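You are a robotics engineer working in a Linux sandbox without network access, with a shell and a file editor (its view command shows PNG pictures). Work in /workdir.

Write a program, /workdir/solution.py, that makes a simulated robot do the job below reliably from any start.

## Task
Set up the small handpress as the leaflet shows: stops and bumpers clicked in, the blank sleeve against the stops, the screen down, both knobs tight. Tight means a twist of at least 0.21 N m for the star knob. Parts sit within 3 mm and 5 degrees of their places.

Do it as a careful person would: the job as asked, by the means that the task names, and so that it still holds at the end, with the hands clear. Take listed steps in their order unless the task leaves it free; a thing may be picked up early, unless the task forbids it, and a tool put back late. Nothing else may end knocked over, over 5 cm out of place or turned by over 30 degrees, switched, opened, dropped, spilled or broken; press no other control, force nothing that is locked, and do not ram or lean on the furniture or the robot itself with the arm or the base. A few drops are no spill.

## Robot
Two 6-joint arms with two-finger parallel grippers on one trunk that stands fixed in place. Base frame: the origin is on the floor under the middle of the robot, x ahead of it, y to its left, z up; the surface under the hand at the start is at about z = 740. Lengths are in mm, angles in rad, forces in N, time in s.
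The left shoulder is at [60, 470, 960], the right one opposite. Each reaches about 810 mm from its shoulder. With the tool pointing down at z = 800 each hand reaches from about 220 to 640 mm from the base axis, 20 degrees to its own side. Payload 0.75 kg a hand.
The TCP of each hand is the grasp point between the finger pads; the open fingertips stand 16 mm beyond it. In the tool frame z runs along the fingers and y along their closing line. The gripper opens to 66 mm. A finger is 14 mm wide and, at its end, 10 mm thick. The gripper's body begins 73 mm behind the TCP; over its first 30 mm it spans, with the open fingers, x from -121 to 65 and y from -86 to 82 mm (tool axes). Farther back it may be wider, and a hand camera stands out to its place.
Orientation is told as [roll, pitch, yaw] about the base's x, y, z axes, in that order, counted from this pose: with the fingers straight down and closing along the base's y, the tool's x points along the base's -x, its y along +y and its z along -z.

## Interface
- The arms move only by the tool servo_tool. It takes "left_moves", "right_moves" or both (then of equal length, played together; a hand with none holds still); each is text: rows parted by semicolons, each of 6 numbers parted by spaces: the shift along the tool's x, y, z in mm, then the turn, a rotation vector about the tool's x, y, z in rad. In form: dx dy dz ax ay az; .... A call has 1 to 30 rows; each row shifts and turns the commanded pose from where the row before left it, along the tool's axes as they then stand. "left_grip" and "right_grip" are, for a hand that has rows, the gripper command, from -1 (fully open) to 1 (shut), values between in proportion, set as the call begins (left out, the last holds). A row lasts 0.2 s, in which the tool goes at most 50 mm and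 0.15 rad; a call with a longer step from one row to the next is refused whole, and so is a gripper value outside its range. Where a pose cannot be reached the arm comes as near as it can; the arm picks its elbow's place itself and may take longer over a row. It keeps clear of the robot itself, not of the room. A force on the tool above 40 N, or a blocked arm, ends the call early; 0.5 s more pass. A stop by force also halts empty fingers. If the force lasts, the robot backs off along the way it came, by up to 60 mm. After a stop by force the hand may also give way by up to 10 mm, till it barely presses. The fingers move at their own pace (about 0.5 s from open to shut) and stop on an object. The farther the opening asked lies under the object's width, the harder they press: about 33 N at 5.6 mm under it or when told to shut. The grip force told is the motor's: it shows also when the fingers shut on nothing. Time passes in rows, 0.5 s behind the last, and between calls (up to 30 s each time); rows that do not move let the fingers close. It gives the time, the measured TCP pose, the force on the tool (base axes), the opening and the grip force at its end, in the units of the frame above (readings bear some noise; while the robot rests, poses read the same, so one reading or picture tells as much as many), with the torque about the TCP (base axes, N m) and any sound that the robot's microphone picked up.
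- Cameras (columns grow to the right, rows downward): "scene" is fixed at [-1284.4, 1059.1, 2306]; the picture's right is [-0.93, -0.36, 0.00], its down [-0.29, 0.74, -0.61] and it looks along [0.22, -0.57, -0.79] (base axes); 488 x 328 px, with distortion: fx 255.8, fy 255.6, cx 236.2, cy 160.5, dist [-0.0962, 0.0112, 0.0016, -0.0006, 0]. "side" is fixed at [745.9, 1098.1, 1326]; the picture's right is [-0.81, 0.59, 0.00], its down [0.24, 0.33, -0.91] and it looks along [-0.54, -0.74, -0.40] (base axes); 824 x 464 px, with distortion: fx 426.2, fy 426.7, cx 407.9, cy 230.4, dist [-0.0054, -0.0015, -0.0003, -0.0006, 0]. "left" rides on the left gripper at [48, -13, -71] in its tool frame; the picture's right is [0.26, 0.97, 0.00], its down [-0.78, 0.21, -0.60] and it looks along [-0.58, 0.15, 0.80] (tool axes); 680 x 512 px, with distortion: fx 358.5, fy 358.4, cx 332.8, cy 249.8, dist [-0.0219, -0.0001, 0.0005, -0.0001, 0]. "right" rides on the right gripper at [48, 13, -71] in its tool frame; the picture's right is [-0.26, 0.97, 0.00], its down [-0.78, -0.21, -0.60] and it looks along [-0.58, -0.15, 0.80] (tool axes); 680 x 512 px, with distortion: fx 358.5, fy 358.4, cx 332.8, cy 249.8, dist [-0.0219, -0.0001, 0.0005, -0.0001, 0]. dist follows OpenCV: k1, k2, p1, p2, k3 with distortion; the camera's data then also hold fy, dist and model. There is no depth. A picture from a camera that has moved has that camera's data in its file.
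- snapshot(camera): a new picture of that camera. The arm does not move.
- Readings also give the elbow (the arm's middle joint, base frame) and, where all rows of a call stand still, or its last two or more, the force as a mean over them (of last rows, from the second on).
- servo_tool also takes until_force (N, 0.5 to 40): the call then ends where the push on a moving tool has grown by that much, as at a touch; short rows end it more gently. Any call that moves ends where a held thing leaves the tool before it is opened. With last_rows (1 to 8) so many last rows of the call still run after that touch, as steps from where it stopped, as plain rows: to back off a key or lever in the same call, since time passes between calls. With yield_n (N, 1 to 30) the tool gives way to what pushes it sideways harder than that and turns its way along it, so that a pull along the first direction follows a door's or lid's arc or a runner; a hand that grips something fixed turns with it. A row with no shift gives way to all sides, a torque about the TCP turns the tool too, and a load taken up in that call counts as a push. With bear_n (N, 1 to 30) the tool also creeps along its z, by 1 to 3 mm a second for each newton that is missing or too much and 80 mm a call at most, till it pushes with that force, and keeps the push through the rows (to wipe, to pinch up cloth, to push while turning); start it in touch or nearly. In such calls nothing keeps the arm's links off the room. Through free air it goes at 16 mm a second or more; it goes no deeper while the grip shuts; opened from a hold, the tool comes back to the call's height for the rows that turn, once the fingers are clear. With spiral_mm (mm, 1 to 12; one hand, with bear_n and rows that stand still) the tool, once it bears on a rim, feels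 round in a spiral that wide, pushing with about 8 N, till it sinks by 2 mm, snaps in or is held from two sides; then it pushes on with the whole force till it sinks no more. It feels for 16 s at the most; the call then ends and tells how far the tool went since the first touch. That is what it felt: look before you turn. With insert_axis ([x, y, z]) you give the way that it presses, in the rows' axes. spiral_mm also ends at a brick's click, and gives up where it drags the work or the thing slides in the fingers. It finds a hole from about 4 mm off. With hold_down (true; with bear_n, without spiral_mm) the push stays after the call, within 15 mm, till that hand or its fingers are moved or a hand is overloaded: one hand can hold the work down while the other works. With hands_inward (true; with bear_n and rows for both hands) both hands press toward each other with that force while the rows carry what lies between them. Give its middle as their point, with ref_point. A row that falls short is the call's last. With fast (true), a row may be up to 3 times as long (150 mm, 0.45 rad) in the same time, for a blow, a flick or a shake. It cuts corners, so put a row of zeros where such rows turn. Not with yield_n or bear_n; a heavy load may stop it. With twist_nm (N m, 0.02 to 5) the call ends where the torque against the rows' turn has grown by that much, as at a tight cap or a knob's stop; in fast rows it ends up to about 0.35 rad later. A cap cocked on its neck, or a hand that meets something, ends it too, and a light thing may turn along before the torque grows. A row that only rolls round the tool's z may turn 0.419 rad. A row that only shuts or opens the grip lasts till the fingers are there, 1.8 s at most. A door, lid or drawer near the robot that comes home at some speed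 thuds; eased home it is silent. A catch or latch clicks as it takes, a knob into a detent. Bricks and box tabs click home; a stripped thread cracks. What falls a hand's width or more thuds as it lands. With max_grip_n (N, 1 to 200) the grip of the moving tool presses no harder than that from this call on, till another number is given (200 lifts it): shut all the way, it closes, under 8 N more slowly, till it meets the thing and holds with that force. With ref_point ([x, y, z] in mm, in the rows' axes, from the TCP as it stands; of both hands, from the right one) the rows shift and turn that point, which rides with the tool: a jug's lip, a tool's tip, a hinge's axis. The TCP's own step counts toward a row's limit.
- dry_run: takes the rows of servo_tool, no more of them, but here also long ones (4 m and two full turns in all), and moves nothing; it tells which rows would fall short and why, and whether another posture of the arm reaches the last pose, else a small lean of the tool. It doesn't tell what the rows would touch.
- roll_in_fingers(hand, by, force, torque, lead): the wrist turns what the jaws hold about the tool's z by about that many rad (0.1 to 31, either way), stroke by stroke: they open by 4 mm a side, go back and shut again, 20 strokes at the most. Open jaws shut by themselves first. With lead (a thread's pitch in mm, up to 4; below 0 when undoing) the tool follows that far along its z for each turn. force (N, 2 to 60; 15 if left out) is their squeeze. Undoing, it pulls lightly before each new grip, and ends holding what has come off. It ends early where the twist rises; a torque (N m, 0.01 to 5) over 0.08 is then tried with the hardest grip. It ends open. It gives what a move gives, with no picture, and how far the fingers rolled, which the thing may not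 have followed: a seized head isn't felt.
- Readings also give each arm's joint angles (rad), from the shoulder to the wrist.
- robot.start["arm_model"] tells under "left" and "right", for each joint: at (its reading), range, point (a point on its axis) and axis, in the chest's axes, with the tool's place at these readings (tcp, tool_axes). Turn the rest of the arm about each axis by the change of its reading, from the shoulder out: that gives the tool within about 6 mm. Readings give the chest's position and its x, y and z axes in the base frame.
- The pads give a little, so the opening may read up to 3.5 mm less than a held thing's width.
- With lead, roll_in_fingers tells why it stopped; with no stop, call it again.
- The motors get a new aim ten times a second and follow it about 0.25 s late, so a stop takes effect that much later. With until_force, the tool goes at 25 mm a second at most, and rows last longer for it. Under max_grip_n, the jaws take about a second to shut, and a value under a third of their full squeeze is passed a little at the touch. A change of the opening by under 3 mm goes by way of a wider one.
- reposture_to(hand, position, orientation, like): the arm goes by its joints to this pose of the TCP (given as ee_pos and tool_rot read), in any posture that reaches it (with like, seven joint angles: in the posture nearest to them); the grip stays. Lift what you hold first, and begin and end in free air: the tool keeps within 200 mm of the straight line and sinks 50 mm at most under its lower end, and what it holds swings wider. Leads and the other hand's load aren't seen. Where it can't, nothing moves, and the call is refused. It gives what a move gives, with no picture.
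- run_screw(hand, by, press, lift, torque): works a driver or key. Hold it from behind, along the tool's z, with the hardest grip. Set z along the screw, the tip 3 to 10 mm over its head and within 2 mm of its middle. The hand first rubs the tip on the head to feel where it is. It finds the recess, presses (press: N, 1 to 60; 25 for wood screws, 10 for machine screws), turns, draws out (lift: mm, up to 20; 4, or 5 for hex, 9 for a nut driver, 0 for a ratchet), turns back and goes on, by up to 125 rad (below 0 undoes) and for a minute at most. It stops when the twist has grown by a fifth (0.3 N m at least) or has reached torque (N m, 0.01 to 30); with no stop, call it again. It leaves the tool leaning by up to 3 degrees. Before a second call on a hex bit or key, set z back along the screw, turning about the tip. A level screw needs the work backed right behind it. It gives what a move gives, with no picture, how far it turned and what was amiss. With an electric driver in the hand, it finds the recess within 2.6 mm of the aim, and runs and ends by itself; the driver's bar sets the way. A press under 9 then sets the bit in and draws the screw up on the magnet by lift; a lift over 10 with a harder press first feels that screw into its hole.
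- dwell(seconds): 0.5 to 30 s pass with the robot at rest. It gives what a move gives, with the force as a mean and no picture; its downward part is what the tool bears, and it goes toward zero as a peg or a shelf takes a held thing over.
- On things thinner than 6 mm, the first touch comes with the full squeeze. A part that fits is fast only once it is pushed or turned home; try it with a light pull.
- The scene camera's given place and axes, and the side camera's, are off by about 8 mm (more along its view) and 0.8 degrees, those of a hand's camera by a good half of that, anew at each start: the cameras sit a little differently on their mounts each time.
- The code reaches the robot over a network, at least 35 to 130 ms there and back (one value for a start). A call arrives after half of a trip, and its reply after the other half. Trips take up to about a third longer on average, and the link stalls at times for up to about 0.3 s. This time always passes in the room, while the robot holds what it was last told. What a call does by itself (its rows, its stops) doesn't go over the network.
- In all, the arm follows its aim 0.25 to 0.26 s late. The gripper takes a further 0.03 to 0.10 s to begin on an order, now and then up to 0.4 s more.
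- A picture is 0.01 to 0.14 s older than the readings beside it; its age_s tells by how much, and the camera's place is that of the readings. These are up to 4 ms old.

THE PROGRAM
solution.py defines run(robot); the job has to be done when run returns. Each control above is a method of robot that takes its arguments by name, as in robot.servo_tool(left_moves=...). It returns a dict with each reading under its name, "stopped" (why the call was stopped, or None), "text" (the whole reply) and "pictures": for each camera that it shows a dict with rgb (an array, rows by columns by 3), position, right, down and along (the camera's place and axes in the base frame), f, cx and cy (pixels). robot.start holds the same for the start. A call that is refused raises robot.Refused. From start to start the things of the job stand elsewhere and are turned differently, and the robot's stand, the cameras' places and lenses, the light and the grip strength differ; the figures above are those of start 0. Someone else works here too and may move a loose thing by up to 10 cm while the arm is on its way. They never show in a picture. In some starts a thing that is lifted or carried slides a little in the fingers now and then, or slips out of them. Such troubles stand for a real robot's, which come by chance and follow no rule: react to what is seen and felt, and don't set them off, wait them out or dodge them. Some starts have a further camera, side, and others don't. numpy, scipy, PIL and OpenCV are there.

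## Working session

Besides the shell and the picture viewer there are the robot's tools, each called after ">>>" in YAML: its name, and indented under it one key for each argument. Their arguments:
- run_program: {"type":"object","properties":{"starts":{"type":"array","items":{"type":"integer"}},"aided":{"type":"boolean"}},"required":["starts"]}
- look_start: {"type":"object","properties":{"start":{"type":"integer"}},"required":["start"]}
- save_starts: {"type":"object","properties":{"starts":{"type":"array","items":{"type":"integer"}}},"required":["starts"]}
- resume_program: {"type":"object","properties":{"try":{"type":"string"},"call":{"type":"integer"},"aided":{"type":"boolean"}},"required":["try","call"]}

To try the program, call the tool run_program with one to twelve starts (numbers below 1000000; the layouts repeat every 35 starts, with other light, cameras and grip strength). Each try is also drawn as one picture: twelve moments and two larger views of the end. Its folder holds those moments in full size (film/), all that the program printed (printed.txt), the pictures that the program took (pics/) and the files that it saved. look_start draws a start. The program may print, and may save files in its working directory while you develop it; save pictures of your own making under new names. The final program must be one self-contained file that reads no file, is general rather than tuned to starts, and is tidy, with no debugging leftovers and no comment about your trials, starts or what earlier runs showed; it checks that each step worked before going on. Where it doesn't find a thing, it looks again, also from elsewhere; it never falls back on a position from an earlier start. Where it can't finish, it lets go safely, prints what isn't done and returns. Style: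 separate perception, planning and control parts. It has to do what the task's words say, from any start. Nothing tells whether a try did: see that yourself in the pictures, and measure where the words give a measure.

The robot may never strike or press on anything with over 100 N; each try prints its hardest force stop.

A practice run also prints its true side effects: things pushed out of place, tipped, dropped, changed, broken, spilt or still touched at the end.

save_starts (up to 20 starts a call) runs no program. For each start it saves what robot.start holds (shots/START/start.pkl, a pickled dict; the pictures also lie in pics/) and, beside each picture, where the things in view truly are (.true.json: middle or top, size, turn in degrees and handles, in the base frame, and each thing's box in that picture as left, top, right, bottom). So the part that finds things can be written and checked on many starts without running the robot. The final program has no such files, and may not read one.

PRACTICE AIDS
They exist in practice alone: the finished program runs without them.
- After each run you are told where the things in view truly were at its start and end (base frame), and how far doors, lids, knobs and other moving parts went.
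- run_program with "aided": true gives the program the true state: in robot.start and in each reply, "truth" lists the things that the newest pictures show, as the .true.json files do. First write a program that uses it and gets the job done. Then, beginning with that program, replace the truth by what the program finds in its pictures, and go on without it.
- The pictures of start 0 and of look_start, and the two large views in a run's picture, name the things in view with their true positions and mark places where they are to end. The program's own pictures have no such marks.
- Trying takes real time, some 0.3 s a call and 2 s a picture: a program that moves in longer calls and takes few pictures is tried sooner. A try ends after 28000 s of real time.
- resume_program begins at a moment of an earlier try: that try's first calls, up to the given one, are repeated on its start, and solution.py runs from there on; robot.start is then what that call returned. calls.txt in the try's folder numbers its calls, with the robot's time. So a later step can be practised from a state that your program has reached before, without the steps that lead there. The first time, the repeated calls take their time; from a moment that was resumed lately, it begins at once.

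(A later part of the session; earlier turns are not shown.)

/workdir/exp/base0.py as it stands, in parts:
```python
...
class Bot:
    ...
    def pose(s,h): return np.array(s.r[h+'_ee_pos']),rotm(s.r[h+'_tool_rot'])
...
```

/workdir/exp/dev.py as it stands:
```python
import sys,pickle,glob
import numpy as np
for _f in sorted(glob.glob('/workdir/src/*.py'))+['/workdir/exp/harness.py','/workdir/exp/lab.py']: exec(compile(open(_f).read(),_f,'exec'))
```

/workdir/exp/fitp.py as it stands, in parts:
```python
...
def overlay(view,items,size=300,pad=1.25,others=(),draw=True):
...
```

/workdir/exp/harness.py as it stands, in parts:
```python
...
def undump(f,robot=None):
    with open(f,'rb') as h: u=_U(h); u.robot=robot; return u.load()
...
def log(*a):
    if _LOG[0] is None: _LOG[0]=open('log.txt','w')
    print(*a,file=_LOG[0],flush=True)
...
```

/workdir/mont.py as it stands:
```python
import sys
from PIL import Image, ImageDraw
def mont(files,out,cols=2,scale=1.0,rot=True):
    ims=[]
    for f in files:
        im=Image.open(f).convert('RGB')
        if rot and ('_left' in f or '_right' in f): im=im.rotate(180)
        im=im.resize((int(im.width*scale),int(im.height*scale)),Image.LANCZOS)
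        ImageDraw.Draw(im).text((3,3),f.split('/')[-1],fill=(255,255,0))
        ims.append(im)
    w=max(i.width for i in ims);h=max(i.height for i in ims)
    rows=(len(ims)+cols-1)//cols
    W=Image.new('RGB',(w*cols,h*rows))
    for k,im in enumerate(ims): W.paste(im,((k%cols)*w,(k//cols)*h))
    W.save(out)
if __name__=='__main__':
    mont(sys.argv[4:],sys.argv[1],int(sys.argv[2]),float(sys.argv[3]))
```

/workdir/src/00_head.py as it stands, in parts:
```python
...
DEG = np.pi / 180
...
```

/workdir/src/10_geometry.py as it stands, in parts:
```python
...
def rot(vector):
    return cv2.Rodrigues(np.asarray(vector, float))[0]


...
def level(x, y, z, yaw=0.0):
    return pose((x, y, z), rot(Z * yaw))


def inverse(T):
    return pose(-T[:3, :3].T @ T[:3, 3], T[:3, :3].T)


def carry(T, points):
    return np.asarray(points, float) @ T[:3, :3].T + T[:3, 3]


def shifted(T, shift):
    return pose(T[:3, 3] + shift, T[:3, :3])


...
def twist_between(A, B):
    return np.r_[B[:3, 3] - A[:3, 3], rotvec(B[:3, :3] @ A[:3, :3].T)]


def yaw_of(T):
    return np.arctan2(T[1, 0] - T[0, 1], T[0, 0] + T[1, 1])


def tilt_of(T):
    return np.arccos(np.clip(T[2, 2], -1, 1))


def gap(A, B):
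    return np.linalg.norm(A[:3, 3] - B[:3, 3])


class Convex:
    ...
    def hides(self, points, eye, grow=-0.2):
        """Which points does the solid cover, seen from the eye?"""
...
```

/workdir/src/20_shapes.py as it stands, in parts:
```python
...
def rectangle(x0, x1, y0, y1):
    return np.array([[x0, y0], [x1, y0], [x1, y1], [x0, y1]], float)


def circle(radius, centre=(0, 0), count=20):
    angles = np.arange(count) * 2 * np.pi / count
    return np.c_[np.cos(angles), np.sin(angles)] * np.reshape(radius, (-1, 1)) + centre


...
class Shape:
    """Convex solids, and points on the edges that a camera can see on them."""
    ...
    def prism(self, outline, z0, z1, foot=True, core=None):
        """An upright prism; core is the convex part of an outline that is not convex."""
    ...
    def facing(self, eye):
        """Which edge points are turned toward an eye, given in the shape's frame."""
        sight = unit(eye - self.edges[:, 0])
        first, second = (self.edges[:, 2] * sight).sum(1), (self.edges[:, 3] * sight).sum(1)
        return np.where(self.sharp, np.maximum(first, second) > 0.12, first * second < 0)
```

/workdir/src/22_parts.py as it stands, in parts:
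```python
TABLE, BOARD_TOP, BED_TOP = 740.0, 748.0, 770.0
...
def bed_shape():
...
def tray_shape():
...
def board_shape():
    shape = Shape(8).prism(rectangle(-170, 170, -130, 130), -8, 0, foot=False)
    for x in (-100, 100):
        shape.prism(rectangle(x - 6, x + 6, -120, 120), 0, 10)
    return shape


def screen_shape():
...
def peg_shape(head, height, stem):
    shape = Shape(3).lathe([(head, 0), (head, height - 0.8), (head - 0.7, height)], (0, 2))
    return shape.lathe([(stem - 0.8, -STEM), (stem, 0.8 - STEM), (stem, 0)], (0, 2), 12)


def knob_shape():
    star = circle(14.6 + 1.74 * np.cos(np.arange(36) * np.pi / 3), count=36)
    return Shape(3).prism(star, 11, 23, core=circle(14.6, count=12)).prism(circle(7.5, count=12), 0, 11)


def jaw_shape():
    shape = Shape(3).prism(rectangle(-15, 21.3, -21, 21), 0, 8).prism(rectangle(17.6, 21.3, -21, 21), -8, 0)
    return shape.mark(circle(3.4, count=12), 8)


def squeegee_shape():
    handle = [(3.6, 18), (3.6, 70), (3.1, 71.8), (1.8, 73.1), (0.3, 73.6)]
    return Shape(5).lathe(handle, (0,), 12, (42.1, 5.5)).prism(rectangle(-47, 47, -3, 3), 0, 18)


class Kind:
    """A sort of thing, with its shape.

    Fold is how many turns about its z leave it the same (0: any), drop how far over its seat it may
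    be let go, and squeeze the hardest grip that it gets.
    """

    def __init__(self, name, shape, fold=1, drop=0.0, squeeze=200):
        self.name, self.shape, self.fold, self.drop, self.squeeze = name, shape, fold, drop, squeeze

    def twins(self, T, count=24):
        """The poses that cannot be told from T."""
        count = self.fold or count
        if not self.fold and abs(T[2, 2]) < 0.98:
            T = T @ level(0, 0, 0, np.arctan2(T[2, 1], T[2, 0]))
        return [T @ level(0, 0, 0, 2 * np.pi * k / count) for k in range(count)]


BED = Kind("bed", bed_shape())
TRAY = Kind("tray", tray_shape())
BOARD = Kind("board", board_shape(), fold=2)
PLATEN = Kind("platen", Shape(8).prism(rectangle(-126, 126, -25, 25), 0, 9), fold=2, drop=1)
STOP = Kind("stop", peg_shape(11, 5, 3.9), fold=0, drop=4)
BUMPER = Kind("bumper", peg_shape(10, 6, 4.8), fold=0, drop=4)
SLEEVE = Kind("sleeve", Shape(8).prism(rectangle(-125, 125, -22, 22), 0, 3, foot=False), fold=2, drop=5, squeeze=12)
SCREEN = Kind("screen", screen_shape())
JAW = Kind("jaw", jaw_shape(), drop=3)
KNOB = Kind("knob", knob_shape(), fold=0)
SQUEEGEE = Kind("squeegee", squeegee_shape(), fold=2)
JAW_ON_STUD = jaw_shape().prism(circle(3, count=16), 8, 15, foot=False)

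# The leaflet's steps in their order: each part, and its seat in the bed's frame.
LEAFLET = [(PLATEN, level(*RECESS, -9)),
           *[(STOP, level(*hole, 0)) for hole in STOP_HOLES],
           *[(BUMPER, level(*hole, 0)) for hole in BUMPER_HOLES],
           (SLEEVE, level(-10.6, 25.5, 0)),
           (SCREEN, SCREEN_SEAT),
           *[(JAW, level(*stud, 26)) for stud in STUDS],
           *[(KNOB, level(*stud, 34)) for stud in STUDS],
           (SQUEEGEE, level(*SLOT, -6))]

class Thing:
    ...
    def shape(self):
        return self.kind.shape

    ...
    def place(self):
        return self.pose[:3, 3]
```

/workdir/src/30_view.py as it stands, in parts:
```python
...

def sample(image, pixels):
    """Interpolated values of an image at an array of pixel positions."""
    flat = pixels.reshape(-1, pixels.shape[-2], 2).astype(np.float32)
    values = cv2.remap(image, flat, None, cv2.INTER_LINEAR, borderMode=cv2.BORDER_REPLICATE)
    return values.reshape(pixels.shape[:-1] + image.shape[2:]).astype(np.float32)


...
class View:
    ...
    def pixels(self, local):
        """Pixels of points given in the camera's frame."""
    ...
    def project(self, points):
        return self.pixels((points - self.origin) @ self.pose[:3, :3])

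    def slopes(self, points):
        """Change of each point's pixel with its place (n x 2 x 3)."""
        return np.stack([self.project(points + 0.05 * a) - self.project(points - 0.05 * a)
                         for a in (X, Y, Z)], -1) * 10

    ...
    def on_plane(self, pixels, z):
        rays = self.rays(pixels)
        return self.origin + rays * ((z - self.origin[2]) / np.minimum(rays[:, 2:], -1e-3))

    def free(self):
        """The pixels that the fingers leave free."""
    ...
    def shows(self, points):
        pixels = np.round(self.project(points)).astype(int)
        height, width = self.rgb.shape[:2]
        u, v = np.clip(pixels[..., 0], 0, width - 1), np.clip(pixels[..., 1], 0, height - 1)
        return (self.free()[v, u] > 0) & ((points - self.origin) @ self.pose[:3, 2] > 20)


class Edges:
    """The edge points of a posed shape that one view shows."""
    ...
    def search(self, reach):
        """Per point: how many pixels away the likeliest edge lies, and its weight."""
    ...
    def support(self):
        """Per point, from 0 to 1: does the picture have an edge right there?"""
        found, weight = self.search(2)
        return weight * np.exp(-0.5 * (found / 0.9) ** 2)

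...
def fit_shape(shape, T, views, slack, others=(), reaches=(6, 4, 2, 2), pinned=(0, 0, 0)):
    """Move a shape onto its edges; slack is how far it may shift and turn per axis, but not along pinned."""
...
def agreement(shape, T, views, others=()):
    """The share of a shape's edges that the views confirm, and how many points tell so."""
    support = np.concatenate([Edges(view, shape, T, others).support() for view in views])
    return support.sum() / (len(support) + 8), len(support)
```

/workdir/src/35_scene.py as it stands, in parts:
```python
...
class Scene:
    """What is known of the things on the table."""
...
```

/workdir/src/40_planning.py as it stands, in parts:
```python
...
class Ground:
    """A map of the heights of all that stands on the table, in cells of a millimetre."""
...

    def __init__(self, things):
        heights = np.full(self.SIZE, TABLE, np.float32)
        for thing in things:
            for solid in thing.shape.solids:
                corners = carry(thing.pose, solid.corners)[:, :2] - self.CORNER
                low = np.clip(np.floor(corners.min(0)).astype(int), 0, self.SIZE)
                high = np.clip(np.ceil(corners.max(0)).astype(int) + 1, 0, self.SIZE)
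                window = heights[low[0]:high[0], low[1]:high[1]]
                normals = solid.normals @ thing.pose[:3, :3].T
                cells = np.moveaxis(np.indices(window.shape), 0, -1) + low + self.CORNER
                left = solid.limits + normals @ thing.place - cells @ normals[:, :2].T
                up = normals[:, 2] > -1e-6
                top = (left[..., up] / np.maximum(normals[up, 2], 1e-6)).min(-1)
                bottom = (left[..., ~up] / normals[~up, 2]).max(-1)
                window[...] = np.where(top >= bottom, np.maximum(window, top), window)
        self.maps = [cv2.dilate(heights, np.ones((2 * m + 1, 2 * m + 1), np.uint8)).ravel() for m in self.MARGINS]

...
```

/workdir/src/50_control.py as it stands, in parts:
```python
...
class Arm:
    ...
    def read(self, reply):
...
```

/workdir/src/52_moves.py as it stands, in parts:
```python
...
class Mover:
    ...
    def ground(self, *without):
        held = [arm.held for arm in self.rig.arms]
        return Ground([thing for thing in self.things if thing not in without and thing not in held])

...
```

```bash
cd /workdir; cat > src/33_find.py <<'E'
# ----------------------------------------------------------------------------
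# Perception: searching for things
# ----------------------------------------------------------------------------

def tones(rgb):
    """Lightness, redness and yellowness of colours."""
    r, g, b = np.moveaxis(np.log(rgb.astype(np.float32) + 10), -1, 0)
    return np.stack([g, r - g, g - b], -1)


class Relief:
    """Top views of a part of the table at many heights; an edge stands out in the one at its own height."""

    CELL, RISE = 1.5, 3.0

    def __init__(self, views, low, high):
        self.views, self.corner = views, np.array(low[:2], float)
        self.size = tuple(((np.array(high[:2]) - self.corner) / self.CELL).astype(int))
        self.pictures = [cv2.undistort(np.dstack([tones(view.rgb), view.free() / np.float32(255)]), view.K, view.dist)
                         for view in views]
        self.layers, self.blurred = {}, {}

    def layer(self, k):
        """Per cell of the k-th top view: the edge that runs there, as a doubled angle, and the tones."""
        if k not in self.layers:
            z, edges, sums = k * self.RISE, np.zeros(self.size, np.complex64), np.zeros((*self.size, 4), np.float32)
            for view, picture in zip(self.views, self.pictures):
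                height = view.origin[2] - z
                seen = (view.on_plane(BORDER, z).clip(view.origin - 2 * height, view.origin + 2 * height)[:, :2]
                        - self.corner) / self.CELL
                low, high = np.clip([seen.min(0), seen.max(0)], 0, self.size).astype(int)
                if np.any(high - low < 8):
                    continue
                origin = np.r_[self.corner + low * self.CELL, z] - view.origin
                to_pixels = view.K @ view.pose[:3, :3].T @ np.c_[self.CELL * Y, self.CELL * X, origin]
                top = cv2.warpPerspective(picture, to_pixels, tuple((high - low)[::-1].tolist()),
                                          flags=cv2.INTER_LINEAR | cv2.WARP_INVERSE_MAP)
                x, y = (origin[a] + self.CELL * np.arange(high[a] - low[a], dtype=np.float32) for a in (0, 1))
                steep = np.maximum(1 - (x[:, None] ** 2 + y ** 2) / np.float32(2 * height) ** 2, 0)
                weight = steep * (cv2.erode(top[..., 3], np.ones((3, 3), np.uint8)) > 0.99)
                slope = cv2.Sobel(top[..., :3], -1, 0, 1) + 1j * cv2.Sobel(top[..., :3], -1, 1, 0)
                edge = np.sum(slope ** 2, -1)
                window = np.s_[low[0]:high[0], low[1]:high[1]]
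                edges[window] += weight * edge / (np.abs(edge) + 0.2)
                sums[window] += weight[..., None] * top
            self.layers[k] = edges / (sums[..., 3] + 0.3), (sums[..., :3] / (sums[..., 3:] + 1e-6)).astype(np.float16)
        return self.layers[k]

    def edges(self, k, blur):
        if (k, blur) not in self.blurred:
            pairs = self.layer(k)[0].view(np.float32).reshape(*self.size, 2)
            self.blurred[k, blur] = cv2.GaussianBlur(pairs, (0, 0), blur / self.CELL).view(np.complex64).ravel()
        return self.blurred[k, blur]

    def tones(self, z):
        return cv2.GaussianBlur(self.layer(round(z / self.RISE))[1].astype(np.float32), (0, 0), 2)

    def match(self, shape, T, cells, blur):
        """How well the edges that a shape at pose T shows from above lie on those of the top views, at each cell."""
        tangents = shape.edges[:, 1] @ T[:3, :3].T
        eye = carry(inverse(T), T[:3, 3] + 5000 * Z)
        shown = shape.facing(eye) & (np.abs(tangents[:, 2]) < 0.7)
        for solid in shape.solids:
            shown &= ~solid.hides(shape.edges[:, 0], eye)
        index = np.flatnonzero(shown)[::shown.sum() // 80 + 1]
        score = np.zeros(len(cells), np.complex64)
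        for (x, y, z), (u, v, _) in zip(carry(T, shape.edges[index, 0]), tangents[index]):
            moved = cells + (round(x / self.CELL) * self.size[1] + round(y / self.CELL))
            score += self.edges(round(z / self.RISE), blur).take(moved, mode="clip") * np.complex64((v + 1j * u) ** 2)
        return score.real / len(index)

    def guesses(self, kind, ground, tone, places, each):
        """Likely poses of a kind of thing that rests on the ground: for each of the best places, the best few."""
        corners = kind.shape.corners()
        core, radius = kind.shape.solids[0].corners.mean(0), np.linalg.norm(corners[:, :2], axis=1).max()
        blur = 1.2 if radius < 40 else 3.0
        stride = round(1.4 * blur / self.CELL)
        rows, columns = np.indices(self.size)[:, ::stride, ::stride]
        spots = np.stack([rows, columns], -1) * self.CELL + self.corner
        heights, near = ground.heights(spots), np.ones([int(min(1.4 * radius, 120) / self.CELL / stride) | 1] * 2, np.uint8)
        lowest, highest = cv2.erode(heights, near), cv2.dilate(heights, near)
        found = []
        for z, tilt in itertools.product(ground.table + np.arange(0, kind.perch + 1, 3.0 * min(stride, 2)), kind.rests):
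            rest = pose(R=rot(Y * tilt))
            rest = shifted(rest, (z - carry(rest, corners)[:, 2].min()) * Z)
            chosen = (lowest < z + 2) & (highest > z - 4)
            if chosen.any() and kind.colour:
                chosen &= kind.colour(*np.moveaxis(self.tones(carry(rest, core)[2])[rows, columns] - tone, -1, 0))
            if not chosen.any():
                continue
            cells = (rows * self.size[1] + columns)[chosen]
            span = 2 * np.pi / ((kind.fold or 6) if abs(np.sin(tilt)) < 0.01 else 1)
            for yaw in np.linspace(0, span, int(span * radius / (4 * blur)) + 2)[1:]:
                T = level(0, 0, 0, yaw) @ rest
                T = shifted(T, -carry(T, core) * [1, 1, 0])
                scores = self.match(kind.shape, T, cells, blur)
                for _ in range(places):
                    spot = spots[chosen][scores.argmax()]
                    found.append((scores.max(), spot, shifted(T, np.r_[spot, 0])))
                    scores[np.abs(spots[chosen] - spot).max(1) < 12] = -1
        groups = []
        for score, spot, T in sorted(found, key=lambda guess: -guess[0]):
            group = next((poses for centre, poses in groups if np.abs(spot - centre).max() < 12), None)
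            if group is None and len(groups) < places:
                groups.append((spot, [T]))
            elif group and len(group) < each and not any(kind.alike(T, other) for other in group):
                group.append(T)
        return [poses for _, poses in groups]


E
python3 - <<'E'
import re
p='/workdir/src/22_parts.py'; s=open(p).read()
old=s[s.index('class Kind:'):s.index('JAW_ON_STUD =')]
new='''class Kind:
    """A sort of thing, with its shape.

    Fold is how many turns about its z leave it the same (0: any), drop how far over its seat it may be let go,
    and squeeze the hardest grip that it gets. Rests are the tilts, in degrees, at which it can lie, perch how
    high over the table, and colour tells by lightness, redness and yellowness whether a spot may belong to it.
    """

    def __init__(self, name, shape, fold=1, drop=0.0, squeeze=200, rests=(0,), perch=60, colour=None):
        self.name, self.shape, self.fold, self.drop, self.squeeze = name, shape, fold, drop, squeeze
        self.rests, self.perch, self.colour = np.array(rests) * DEG, perch, colour

    def twins(self, T, count=24):
        """The poses that cannot be told from T."""
        count = self.fold or count
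        if not self.fold and abs(T[2, 2]) < 0.98:
            T = T @ level(0, 0, 0, np.arctan2(T[2, 1], T[2, 0]))
        return [T @ level(0, 0, 0, 2 * np.pi * k / count) for k in range(count)]

    def alike(self, A, B):
        """Are two poses turned in about the same way?"""
        return any(np.linalg.norm(twist_between(A, twin)[3:]) < 0.5 for twin in self.twins(B, 12))


def is_red(light, red, yellow):
    return red > 0.35


def is_green(light, red, yellow):
    return red < -0.22


def is_grey(light, red, yellow):
    return (red < 0.03) & (yellow < -0.02)


def is_black(light, red, yellow):
    return is_grey(light, red, yellow) & (light < -0.15)


def is_white(light, red, yellow):
    return is_grey(light, red, yellow) & (light > 0.1)


BED = Kind("bed", bed_shape(), perch=0)
TRAY = Kind("tray", tray_shape(), perch=0)
BOARD = Kind("board", board_shape(), fold=2, perch=0)
PLATEN = Kind("platen", Shape(8).prism(rectangle(-126, 126, -25, 25), 0, 9), fold=2, drop=1, colour=is_green)
STOP = Kind("stop", peg_shape(11, 5, 3.9), fold=0, drop=4, rests=(0, 48, 180), colour=is_red)
BUMPER = Kind("bumper", peg_shape(10, 6, 4.8), fold=0, drop=4, rests=(0, 57, 180), colour=is_black)
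SLEEVE = Kind("sleeve", Shape(8).prism(rectangle(-125, 125, -22, 22), 0, 3, foot=False), fold=2, drop=5, squeeze=12,
              colour=is_white)
SCREEN = Kind("screen", screen_shape())
JAW = Kind("jaw", jaw_shape(), drop=3, rests=(0, -14, -28, 180), colour=is_grey)
KNOB = Kind("knob", knob_shape(), fold=0, rests=(0, 54, 180), colour=is_black)
SQUEEGEE = Kind("squeegee", squeegee_shape(), fold=2, rests=(0,))
'''
s=s.replace(old,new); open(p,'w').write(s)
p='/workdir/src/40_planning.py'; s=open(p).read()
s=s.replace('''    def __init__(self, things):
        heights = np.full(self.SIZE, TABLE, np.float32)''','''    def __init__(self, things, table=TABLE):
        self.table, heights = table, np.full(self.SIZE, table, np.float32)''')
open(p,'w').write(s)
p='/workdir/src/30_view.py'; s=open(p).read()
s=s.replace('''def sample(image, pixels):''','''BORDER = np.array(list(itertools.product((0, 340, 680), (0, 256, 512))), float)     # pixels round a hand's picture


def sample(image, pixels):''')
open(p,'w').write(s)
E
cat > exp/f1.py <<'E'
exec(open('/workdir/exp/dev.py').read())
for n in sys.argv[1:]:
    views,th,spots,_=undump('/workdir/cal/%s.pkl'%n); t0=time.process_time()
    R=Relief(views,(200,-660),(800,660)); tone=np.median(R.tones(750)[35:370,40:-40].reshape(-1,3),0); known=[]; print(n,tone)
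    for kind in (BED,TRAY,BOARD,SCREEN,PLATEN,SLEEVE,SQUEEGEE,KNOB,JAW,STOP,BUMPER):
        g=Ground(known); mine=[t for t in th if t.kind is kind]; G=R.guesses(kind,g,tone,len(mine)+2,4); out=[]
        for poses in G:
            fits=[]
            for T in poses:
                vs=[v for v in views if v.shows(carry(T,kind.shape.corners())).any()]; oth=[(t.shape,t.pose) for t in known if gap(t.pose,T)<320]
                big=kind.fold and kind is not JAW
                F=fit_shape(kind.shape,T,vs,(4,4,3,.003,.003,.03) if big else (3,3,3,.2,.2,.2),oth,(8,6,4,2,2) if big else (4,3,2,2)); fits.append((agreement(kind.shape,F,vs,oth)[0],F))
            fits.sort(key=lambda p:-p[0]); s,F=fits[0]; t=min(mine,key=lambda t:gap(t.pose,F))
            out.append('%.2f/%.2f d%.1f t%.0f/%.0f%s'%(s,fits[1][0] if fits[1:] else 0,gap(t.pose,F),tilt_of(F)/DEG,tilt_of(t.pose)/DEG,'' if kind.alike(F,t.pose) else '!'))
        print('  ',kind.name,' | '.join(out),'%.0fs'%(time.process_time()-t0),flush=True); known+=mine
E
export OMP_NUM_THREADS=1 OPENBLAS_NUM_THREADS=1; (python3 exp/f1.py 046_7 > v/a.txt 2>&1 & python3 exp/f1.py 046_29 > v/b.txt 2>&1; wait); cat v/a.txt v/b.txt
```

```text
046_7 [4.82 0.17 0.3 ]
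   bed 0.86/0.11 d0.0 t0/1 | 0.45/0.00 d9.9 t0/1 | 0.47/0.00 d10.4 t0/1 10s
   tray 0.62/0.23 d1.2 t1/1 | 0.38/0.12 d15.1 t1/1 | 0.26/0.00 d48.3 t0/1 16s
   board 0.33/0.00 d2.0 t1/1 | 0.22/0.00 d55.7 t0/1! | 0.21/0.00 d36.5 t0/1! 19s
   screen 0.90/0.11 d0.6 t0/1 | 0.75/0.00 d0.7 t0/1! | 0.69/0.08 d32.0 t0/1! 38s
   platen 0.80/0.10 d0.6 t0/1 | 0.63/0.09 d33.2 t0/1 | 0.64/0.00 d19.4 t0/1 44s
   sleeve 0.46/0.00 d442.5 t0/1 | 0.83/0.00 d0.7 t0/1 | 0.35/0.00 d442.0 t0/1 47s
   squeegee 0.59/0.00 d0.4 t0/1 | 0.33/0.14 d267.2 t0/1! | 0.35/0.00 d258.5 t0/1! 55s
   knob 0.82/0.56 d0.2 t1/1 | 0.80/0.36 d0.5 t0/1 | 0.32/0.31 d211.5 t173/1! | 0.28/0.22 d186.8 t175/1! 70s
046_29 [4.76 0.13 0.24]
   bed 0.85/0.28 d0.0 t0/0 | 0.46/0.08 d10.8 t0/0 | 0.46/0.23 d10.6 t0/0 11s
   tray 0.58/0.24 d0.8 t0/0 | 0.22/0.15 d36.4 t0/0 | 0.22/0.00 d23.4 t1/0 19s
   board 0.19/0.00 d116.4 t0/0! | 0.26/0.00 d115.2 t0/0! | 0.28/0.00 d119.9 t0/0! 21s
   screen 0.93/0.00 d0.5 t0/0 | 0.79/0.00 d0.6 t0/0! | 0.71/0.10 d31.8 t0/0! 38s
   platen 0.76/0.08 d0.5 t0/0 | 0.60/0.09 d32.6 t0/0 | 0.63/0.00 d24.9 t0/0 45s
   sleeve 0.46/0.00 d465.2 t0/0 | 0.75/0.08 d0.9 t0/0 | 0.61/0.08 d13.7 t0/0 49s
   squeegee 0.64/0.00 d1.1 t0/0 | 0.29/0.10 d262.1 t0/0! | 0.27/0.09 d271.8 t0/0! 56s
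   knob 0.83/0.60 d0.6 t0/0 | 0.78/0.37 d0.4 t0/0 | 0.27/0.25 d207.2 t175/0! | 0.30/0.30 d90.5 t179/0! 70sbash:  1625 Killed                     python3 exp/f1.py 046_29 > v/b.txt 2>&1
bash:  1624 Killed                     python3 exp/f1.py 046_7 > v/a.txt 2>&1
```

```bash
cd /workdir; cat > exp/f2.py <<'E'
exec(open('/workdir/exp/dev.py').read())
for f in sorted(glob.glob('/workdir/cal/046*.pkl'))+['/workdir/cal/008_4.pkl','/workdir/cal/008_8.pkl']:
    views,th,spots,_=undump(f); g=lambda k:[t for t in th if t.kind is k][0]
    rel=lambda a,b:np.r_[(inverse(g(a).pose)@g(b).pose)[:3,3],yaw_of(inverse(g(a).pose)@g(b).pose)/DEG].round(1)
    oth=[(t.shape,t.pose) for t in th if t.kind in(SCREEN,PLATEN,BED)]; T=g(BOARD).pose
    E=[Edges(v,BOARD.shape,T,oth) for v in views]; P=np.concatenate([BOARD.shape.edges[e.index,0] for e in E]); s=np.concatenate([e.search(6) for e in E],1); sl=np.concatenate([e.slopes@T[:3,:3] for e in E])
    o=[]
    for ax,val in((0,170),(0,-170),(1,130),(1,-130),(0,106),(0,94),(0,-106),(0,-94)):
        m=(np.abs(P[:,ax]-val)<.01)&(s[1]>.5)&(np.abs(sl[:,ax])>.4); o.append(np.median(s[0][m]/sl[m,ax]) if m.sum()>3 else np.nan)
    print(f[13:],rel(BOARD,SCREEN),rel(BOARD,PLATEN),rel(TRAY,SLEEVE),rel(TRAY,SQUEEGEE),np.round(o,1),'%.2f'%agreement(BOARD.shape,T,views,oth)[0])
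views,th,spots,_=undump('/workdir/cal/046_29.pkl'); s=Scene(); s.things=th; b=[t for t in th if t.kind is BOARD][0]
vs=sorted(views,key=lambda v:-len(Edges(v,b.shape,b.pose).index))[:2]
for i,v in enumerate(vs): overlay(s,v,'/workdir/v/b%d.jpg'%i)
E
python3 exp/f2.py | sed 's/  */ /g'; python3 mont.py v/o.jpg 2 0.75 v/b0.jpg v/b1.jpg
```

```text
046_0.pkl [ 0.5 42. 10. 0. ] [ -0.4 -97. 9.8 0. ] [ 0. -97. 9.8 0. ] [125. 15. 2.7 -90. ] [ 1.1 2.2 0.4 -0.1 2.1 1.8 1.9 2.4] 0.43
046_1.pkl [ -6.5 107.8 10. 180. ] [ 0.8 -97.2 9.8 0. ] [ 0.7 -97. 9.8 0. ] [124.8 15.2 2.7 -90. ] [ 0.5 0.8 nan -0.1 0.9 0.7 0.3 0.6] 0.69
046_12.pkl [-13.2 71.1 10. 171. ] [ 1.5 -97.2 9.8 0. ] [ 0.8 -97.2 9.8 0. ] [125.3 14.8 2.7 -90. ] [ 0. 0.9 -0.1 -0.8 0.6 0.9 0.4 0.6] 0.69
046_16.pkl [ 26.1 94.6 10. -169. ] [ 0.5 -96.9 9.8 0. ] [ 0. -97. 9.8 0. ] [125. 15. 2.7 -90. ] [ 0.6 0.9 -1.7 -0.5 0.8 0.6 0.8 1.1] 0.61
046_17.pkl [ 1. 41.6 10. 0. ] [ -0.6 -97.7 9.8 0. ] [ 0. -97. 9.8 0. ] [125. 15. 2.7 -90. ] [-0.1 0. 1. -0.1 0. 0.5 0. -0. ] 0.73
046_23.pkl [ 0.1 42.1 10. 0. ] [ 0.8 -97.2 9.8 0. ] [ -0.7 -97. 9.8 0. ] [125.3 13.8 2.7 -90. ] [ 0.3 0.8 -0.8 -0.2 0.5 0.8 0.2 0.5] 0.72
046_29.pkl [ 0.5 42. 10. 0. ] [ -0.4 -97. 9.8 0. ] [ -0.4 -97. 9.8 0. ] [124.6 14.7 2.7 -90. ] [-0.3 0.7 0.9 0.1 0.4 0.3 0.2 0.5] 0.72
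046_7.pkl [-0.2 42. 10. 0. ] [ -0.9 -97.2 9.8 0. ] [ -0.4 -97. 9.8 0. ] [124.6 14.7 2.7 -90. ] [-0.9 0.1 0.1 -0.1 -0. 0.9 -0.6 -0.1] 0.75
008_4.pkl [ -6.2 101.1 10. 178. ] [ -0.7 -97. 9.8 0. ] [ 0. -97. 9.8 0. ] [125. 15. 2.7 -90. ] [-1.2 -0.2 nan 0.4 -0.3 0.2 -0.6 -0.3] 0.65
008_8.pkl [ 0.1 42.1 10. 0. ] [ -0.2 -97.3 9.8 0. ] [ 0.3 -97. 9.8 0. ] [125.3 15.8 2.7 -90. ] [-0.2 -0.1 -0.8 -0.7 0.3 1.1 -0.1 0.2] 0.73
```

View /workdir/v/o.jpg

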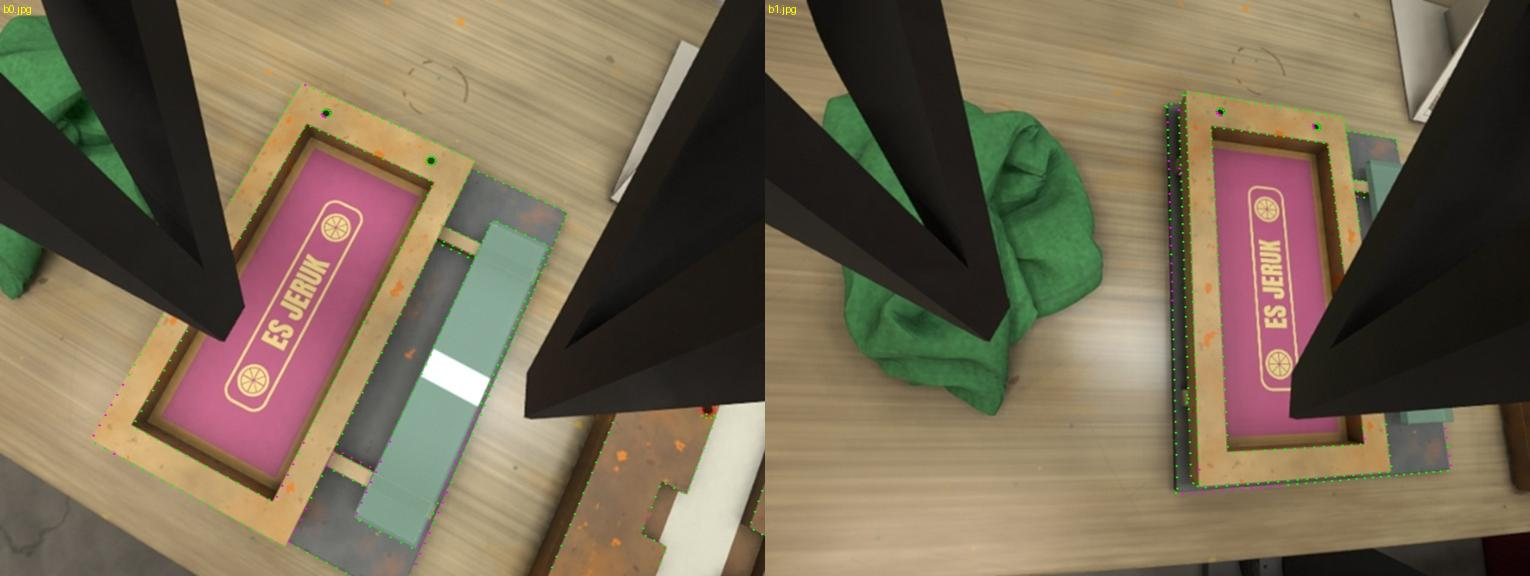

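```bash
cd /workdir; python3 - <<'E'
p='/workdir/src/33_find.py'; s=open(p).read()
s=s[:s.index('    def edges(self, k, blur):')].replace("self.layers, self.blurred = {}, {}","self.spots = np.moveaxis(np.indices(self.size), 0, -1) * self.CELL + self.corner\n        self.layers = {}")
s+='''    def edges(self, k, blur, heights):
        """The k-th top view's edges, blurred, without those that lie within things of the given heights."""
        pairs = (self.layer(k)[0] * (heights < k * self.RISE + 4)).view(np.float32).reshape(*self.size, 2)
        return cv2.GaussianBlur(pairs, (0, 0), blur / self.CELL).view(np.complex64).ravel()

    def tones(self, z):
        return cv2.GaussianBlur(self.layer(round(z / self.RISE))[1].astype(np.float32), (0, 0), 2)

    def match(self, points, tangents, cells, edges):
        """How well an outline lies on the top views' edges, for each of some cells as its origin."""
        score = np.zeros(len(cells), np.complex64)
        for (x, y, z), (u, v, _) in zip(points.tolist(), tangents.tolist()):
            moved = cells + (round(x / self.CELL) * self.size[1] + round(y / self.CELL))
            score += edges(round(z / self.RISE)).take(moved, mode="clip") * complex(v, u) ** 2
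        return score.real / len(points)

    def guesses(self, kind, ground, tone, rises, count):
        """Likely poses of a kind of thing that rests at one of some heights over the table, a few for each place."""
        corners, core = kind.shape.corners(), kind.shape.solids[0].corners.mean(0)
        radius = np.linalg.norm(corners[:, :2], axis=1).max()
        blur, stride = (1.3, 1) if radius < 40 else (3.0, 3)
        heights, near = ground.heights(self.spots, 2), np.ones([int(min(radius, 70)) | 1] * 2, np.uint8)
        lowest, highest = cv2.erode(heights, near), cv2.dilate(heights, near)
        edges, found = functools.cache(lambda k: self.edges(k, blur, heights)), []
        for rise, tilt in itertools.product(rises, kind.rests):
            z, rest = ground.table + rise, pose(R=rot(Y * tilt))
            rest = shifted(rest, (z - carry(rest, corners)[:, 2].min()) * Z - carry(rest, core) * [1, 1, 0])
            middle, chosen = carry(rest, core)[2], np.zeros(self.size, bool)
            chosen[::stride, ::stride] = True
            if len(rises) > 1:
                chosen &= (lowest < z + 2) & (highest > z - 4) & (heights < middle + 4)
            if kind.colour and chosen.any():
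                chosen &= kind.colour(*np.moveaxis(self.tones(middle) - tone, -1, 0))
            if radius < 40 and chosen.any():
                busy = np.abs(edges(round(middle / self.RISE))).reshape(self.size)
                chosen &= cv2.blur(busy, (int(1.8 * radius),) * 2) > 0.06
            if not chosen.any():
                continue
            cells, spots, outline = np.flatnonzero(chosen), self.spots[chosen], kind.shape.from_above(rest)
            span = 2 * np.pi / ((kind.fold or 6) if abs(np.sin(tilt)) < 0.01 else 1)
            for yaw in np.linspace(0, span, int(span * radius / (5 * blur)) + 2)[1:]:
                scores = self.match(*(part @ rot(-Z * yaw) for part in outline), cells, edges)
                for _ in range(count):
                    x, y = spots[scores.argmax()]
                    found.append((scores.max(), np.array([x, y]), level(x, y, 0, yaw) @ rest))
                    scores[(np.abs(spots[:, 0] - x) < 12) & (np.abs(spots[:, 1] - y) < 12)] = -1
        groups = []
        for score, spot, T in sorted(found, key=lambda guess: -guess[0]):
            group = next((poses for centre, poses in groups if np.abs(spot - centre).max() < 12), None)
            if group is None and len(groups) < count:
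                groups.append((spot, [T]))
            elif group and len(group) < 6 and not any(kind.alike(T, other) for other in group):
                group.append(T)
        return [poses for _, poses in groups]


'''
open(p,'w').write(s)
p='/workdir/src/20_shapes.py'; s=open(p).read()
s=s.rstrip()+'''

    def from_above(self, T, most=70):
        """Points and tangents of the edges that show from above at a pose."""
        eye, tangents = carry(inverse(T), T[:3, 3] + 5000 * Z), self.edges[:, 1] @ T[:3, :3].T
        shown = self.facing(eye) & (np.abs(tangents[:, 2]) < 0.7)
        for solid in self.solids:
            shown &= ~solid.hides(self.edges[:, 0], eye)
        index = np.flatnonzero(shown)[::shown.sum() // most + 1]
        return carry(T, self.edges[index, 0]), tangents[index]


'''
open(p,'w').write(s)
p='/workdir/src/22_parts.py'; s=open(p).read()
s=s.replace('''Rests are the tilts, in degrees, at which it can lie, perch how
    high over the table, and colour tells by lightness, redness and yellowness whether a spot may belong to it.''','''Rests are the tilts, in degrees, at which it can lie, and
    colour tells by lightness, redness and yellowness whether a spot may belong to it.''')
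s=s.replace("rests=(0,), perch=60, colour","rests=(0,), colour").replace("self.rests, self.perch, self.colour = np.array(rests) * DEG, perch, colour","self.rests, self.colour = np.array(rests) * DEG, colour").replace(", perch=0","")
s=s.replace("return any(np.linalg.norm(twist_between(A, twin)[3:]) < 0.5 for twin in self.twins(B, 12))","""M = A[:3, :3].T @ B[:3, :3]
        if not self.fold:
            return M[2, 2] > 0.88
        return M[2, 2] + (abs if self.fold == 2 else float)(M[0, 0] + M[1, 1]) > 2.75""")
open(p,'w').write(s)
E
cat > exp/f1.py <<'E'
exec(open('/workdir/exp/dev.py').read())
for n in sys.argv[1:]:
    views,th,spots,_=undump('/workdir/cal/%s.pkl'%n); t0=time.process_time()
    R=Relief(views,(200,-660),(800,660)); tone=np.median(R.tones(750)[35:370,40:-40].reshape(-1,3),0); known=[]; print(n,tone)
    lo=np.arange(0,19,3)
    for kind,rises in ((BED,[0]),(SCREEN,[18]),(PLATEN,[18]),(BOARD,[0]),(SLEEVE,[18]),(SQUEEGEE,[11]),(TRAY,[0]),(KNOB,lo),(JAW,lo),(STOP,lo),(BUMPER,lo)):
        g=Ground(known); mine=[t for t in th if t.kind is kind]; G=R.guesses(kind,g,tone,rises,len(mine)+2); out=[]; t1=time.process_time()-t0
        for poses in G:
            fits=[]
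            for T in poses:
                vs=[v for v in views if v.shows(carry(T,kind.shape.corners())).any()]; oth=[(t.shape,t.pose) for t in known if gap(t.pose,T)<320]
                big=kind.fold and kind is not JAW
                F=fit_shape(kind.shape,T,vs,(4,4,3,.003,.003,.03) if big else (3,3,3,.2,.2,.2),oth,(8,6,4,2,2) if big else (4,3,2,2)); fits.append((agreement(kind.shape,F,vs,oth)[0],F))
            fits.sort(key=lambda p:-p[0]); s,F=fits[0]; t=min(mine,key=lambda t:gap(t.pose,F)); s2=[x for x,G in fits if not kind.alike(F,G)]+[0]
            out.append('%.2f/%.2f d%.1f t%.0f/%.0f%s'%(s,s2[0],gap(t.pose,F),tilt_of(F)/DEG,tilt_of(t.pose)/DEG,'' if kind.alike(F,t.pose) else '!'))
        print('  ',kind.name,' | '.join(out),'%.0f %.0fs'%(t1,time.process_time()-t0),flush=True); known+=mine
E
export OMP_NUM_THREADS=1 OPENBLAS_NUM_THREADS=1; (python3 exp/f1.py 046_7 > v/a.txt 2>&1 & python3 exp/f1.py 046_29 > v/b.txt 2>&1; wait); cat v/a.txt v/b.txt
```

```text
046_7 [4.82 0.17 0.3 ]
   bed 0.86/0.09 d0.0 t0/1 | 0.45/0.00 d9.9 t0/1 | 0.47/0.11 d10.4 t0/1 6 9s
   screen 0.75/0.00 d0.7 t0/1! | 0.66/0.00 d22.5 t0/1! | 0.90/0.10 d0.6 t0/1 10 11s
   platen 0.80/0.00 d0.6 t0/1 | 0.57/0.00 d41.6 t0/1 | 0.63/0.00 d33.2 t0/1 12 13s
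   board 0.39/0.13 d631.8 t0/1 | 0.27/0.10 d636.6 t0/1 | 0.27/0.12 d630.7 t0/1 16 18s
   sleeve 0.83/0.00 d0.7 t0/1 | 0.69/0.00 d12.8 t0/1 | 0.59/0.00 d37.5 t0/1 18 18s
   squeegee 0.53/0.00 d1.2 t0/1 | 0.31/0.00 d257.4 t0/1! | 0.35/0.00 d275.4 t0/1! 19 19s
   tray 0.69/0.20 d1.2 t1/1 | 0.38/0.00 d7.2 t0/1 | 0.33/0.13 d12.0 t0/1 21 23s
   knob 0.82/0.56 d0.2 t1/1 | 0.80/0.59 d0.5 t0/1 | 0.33/0.32 d199.5 t48/1! | 0.28/0.25 d186.7 t175/1! 30 36s
   jaw 0.40/0.40 d101.2 t7/20! | 0.81/0.50 d85.8 t2/20! | 0.73/0.55 d0.9 t21/20 | 0.40/0.38 d150.8 t2/14! 51 54s
   stop 0.71/0.31 d0.5 t3/1 | 0.69/0.13 d0.2 t4/1 | 0.72/0.45 d1.3 t52/47! | 0.26/0.23 d335.2 t49/47! | 0.31/0.29 d369.3 t47/47! 55 60s
   bumper 0.81/0.65 d1.2 t1/1 | 0.83/0.70 d1.0 t3/1 | 0.42/0.37 d297.8 t62/1! | 0.46/0.39 d313.4 t69/1! 61 65s
046_29 [4.76 0.13 0.24]
   bed 0.85/0.07 d0.0 t0/0 | 0.46/0.23 d10.6 t0/0 | 0.46/0.00 d10.8 t0/0 6 8s
   screen 0.79/0.00 d0.6 t0/0! | 0.93/0.00 d0.5 t0/0 | 0.71/0.10 d31.8 t0/0! 10 11s
   platen 0.76/0.00 d0.5 t0/0 | 0.60/0.00 d21.0 t0/0 | 0.67/0.00 d3.4 t0/0 12 13s
   board 0.37/0.11 d681.3 t0/0 | 0.29/0.09 d680.6 t0/0 | 0.26/0.00 d686.6 t0/0 16 17s
   sleeve 0.75/0.00 d1.0 t0/0 | 0.61/0.12 d13.7 t0/0 | 0.54/0.00 d37.6 t0/0 17 18s
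   squeegee 0.58/0.00 d1.4 t1/0 | 0.31/0.00 d14.8 t0/0 | 0.41/0.00 d13.8 t0/0 19 19s
   tray 0.67/0.28 d0.7 t0/0 | 0.43/0.12 d15.7 t0/0 | 0.24/0.14 d36.8 t0/0 21 24s
   knob 0.83/0.60 d0.6 t0/0 | 0.78/0.37 d0.3 t0/0 | 0.27/0.26 d207.1 t174/0! | 0.31/0.25 d90.4 t175/0! 31 36s
   jaw 0.76/0.65 d0.4 t2/0 | 0.53/0.41 d164.4 t4/27! | 0.38/0.37 d340.6 t177/27! | 0.37/0.37 d242.6 t4/0! 53 57s
   stop 0.71/0.41 d0.4 t3/0 | 0.74/0.40 d0.8 t3/0 | 0.67/0.49 d0.5 t6/0 | 0.41/0.39 d199.8 t6/0 | 0.41/0.35 d183.1 t43/0! 58 63s
   bumper 0.84/0.78 d0.5 t0/0 | 0.77/0.68 d1.1 t5/0 | 0.45/0.41 d245.9 t166/0! | 0.33/0.23 d60.8 t63/0! 64 67s
```

```bash
cd /workdir; cat > exp/f3.py <<'E'
exec(open('/workdir/exp/dev.py').read())
def crops(views,t,oth,n=5,r=45):
    vs=sorted([v for v in views if v.shows(t.place[None])[0]],key=lambda v:np.linalg.norm(v.origin-t.place))[:n]; out=[]
    for v in vs:
        c=v.project(t.place); k=110/(r*358/np.linalg.norm(v.origin-t.place)); M=np.array([[-k,0,110+k*c[0]],[0,-k,110+k*c[1]]]); im=cv2.warpAffine(v.rgb[:,:,::-1].copy(),M,(220,220),flags=cv2.INTER_CUBIC)
        e=Edges(v,t.shape,t.pose,oth)
        if len(e.index):
            for p,w in zip(e.pixels@M[:,:2].T+M[:,2],e.support()): cv2.circle(im,(int(p[0]*16),int(p[1]*16)),14,(0,255,0) if w>.4 else (255,0,255),-1,cv2.LINE_AA,4)
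        out.append(im)
    return np.hstack(out+[np.zeros((220,220,3),np.uint8)]*(n-len(out)))
if __name__=='__main__':
  rows=[]
  for n in sys.argv[1:]:
    views,th,spots,tr=undump('/workdir/cal/%s.pkl'%n); print([t for t in tr if 'jaw' in t['name']])
    for t in th:
        if t.kind is JAW: rows.append(crops(views,t,[(o.shape,o.pose) for o in th if o is not t]))
  cv2.imwrite('/workdir/v/o.jpg',np.vstack(rows))
E
python3 exp/f3.py 046_7 046_29 | cut -c1-700
```

```text
[{'name': 'clamp jaw', 'centre': [672.0, -341.0, 744.0], 'size': [42.0, 36.0, 16.0], 'yaw': 21.0, 'tilt': 14, 'foot_top_z': [732.0, 756.0]}, {'name': 'clamp jaw', 'centre': [290.0, -401.0, 749.0], 'size': [42.0, 36.0, 16.0], 'yaw': -9.0, 'tilt': 20, 'foot_top_z': [732.0, 766.0]}]
[{'name': 'clamp jaw', 'centre': [286.0, -250.0, 749.0], 'size': [42.0, 36.0, 16.0], 'yaw': -54.0, 'tilt': 27, 'foot_top_z': [733.0, 766.0]}, {'name': 'clamp jaw', 'centre': [638.0, -152.0, 748.0], 'size': [42.0, 36.0, 16.0], 'yaw': -52.0, 'tilt': 0, 'foot_top_z': [740.0, 756.0]}]
```

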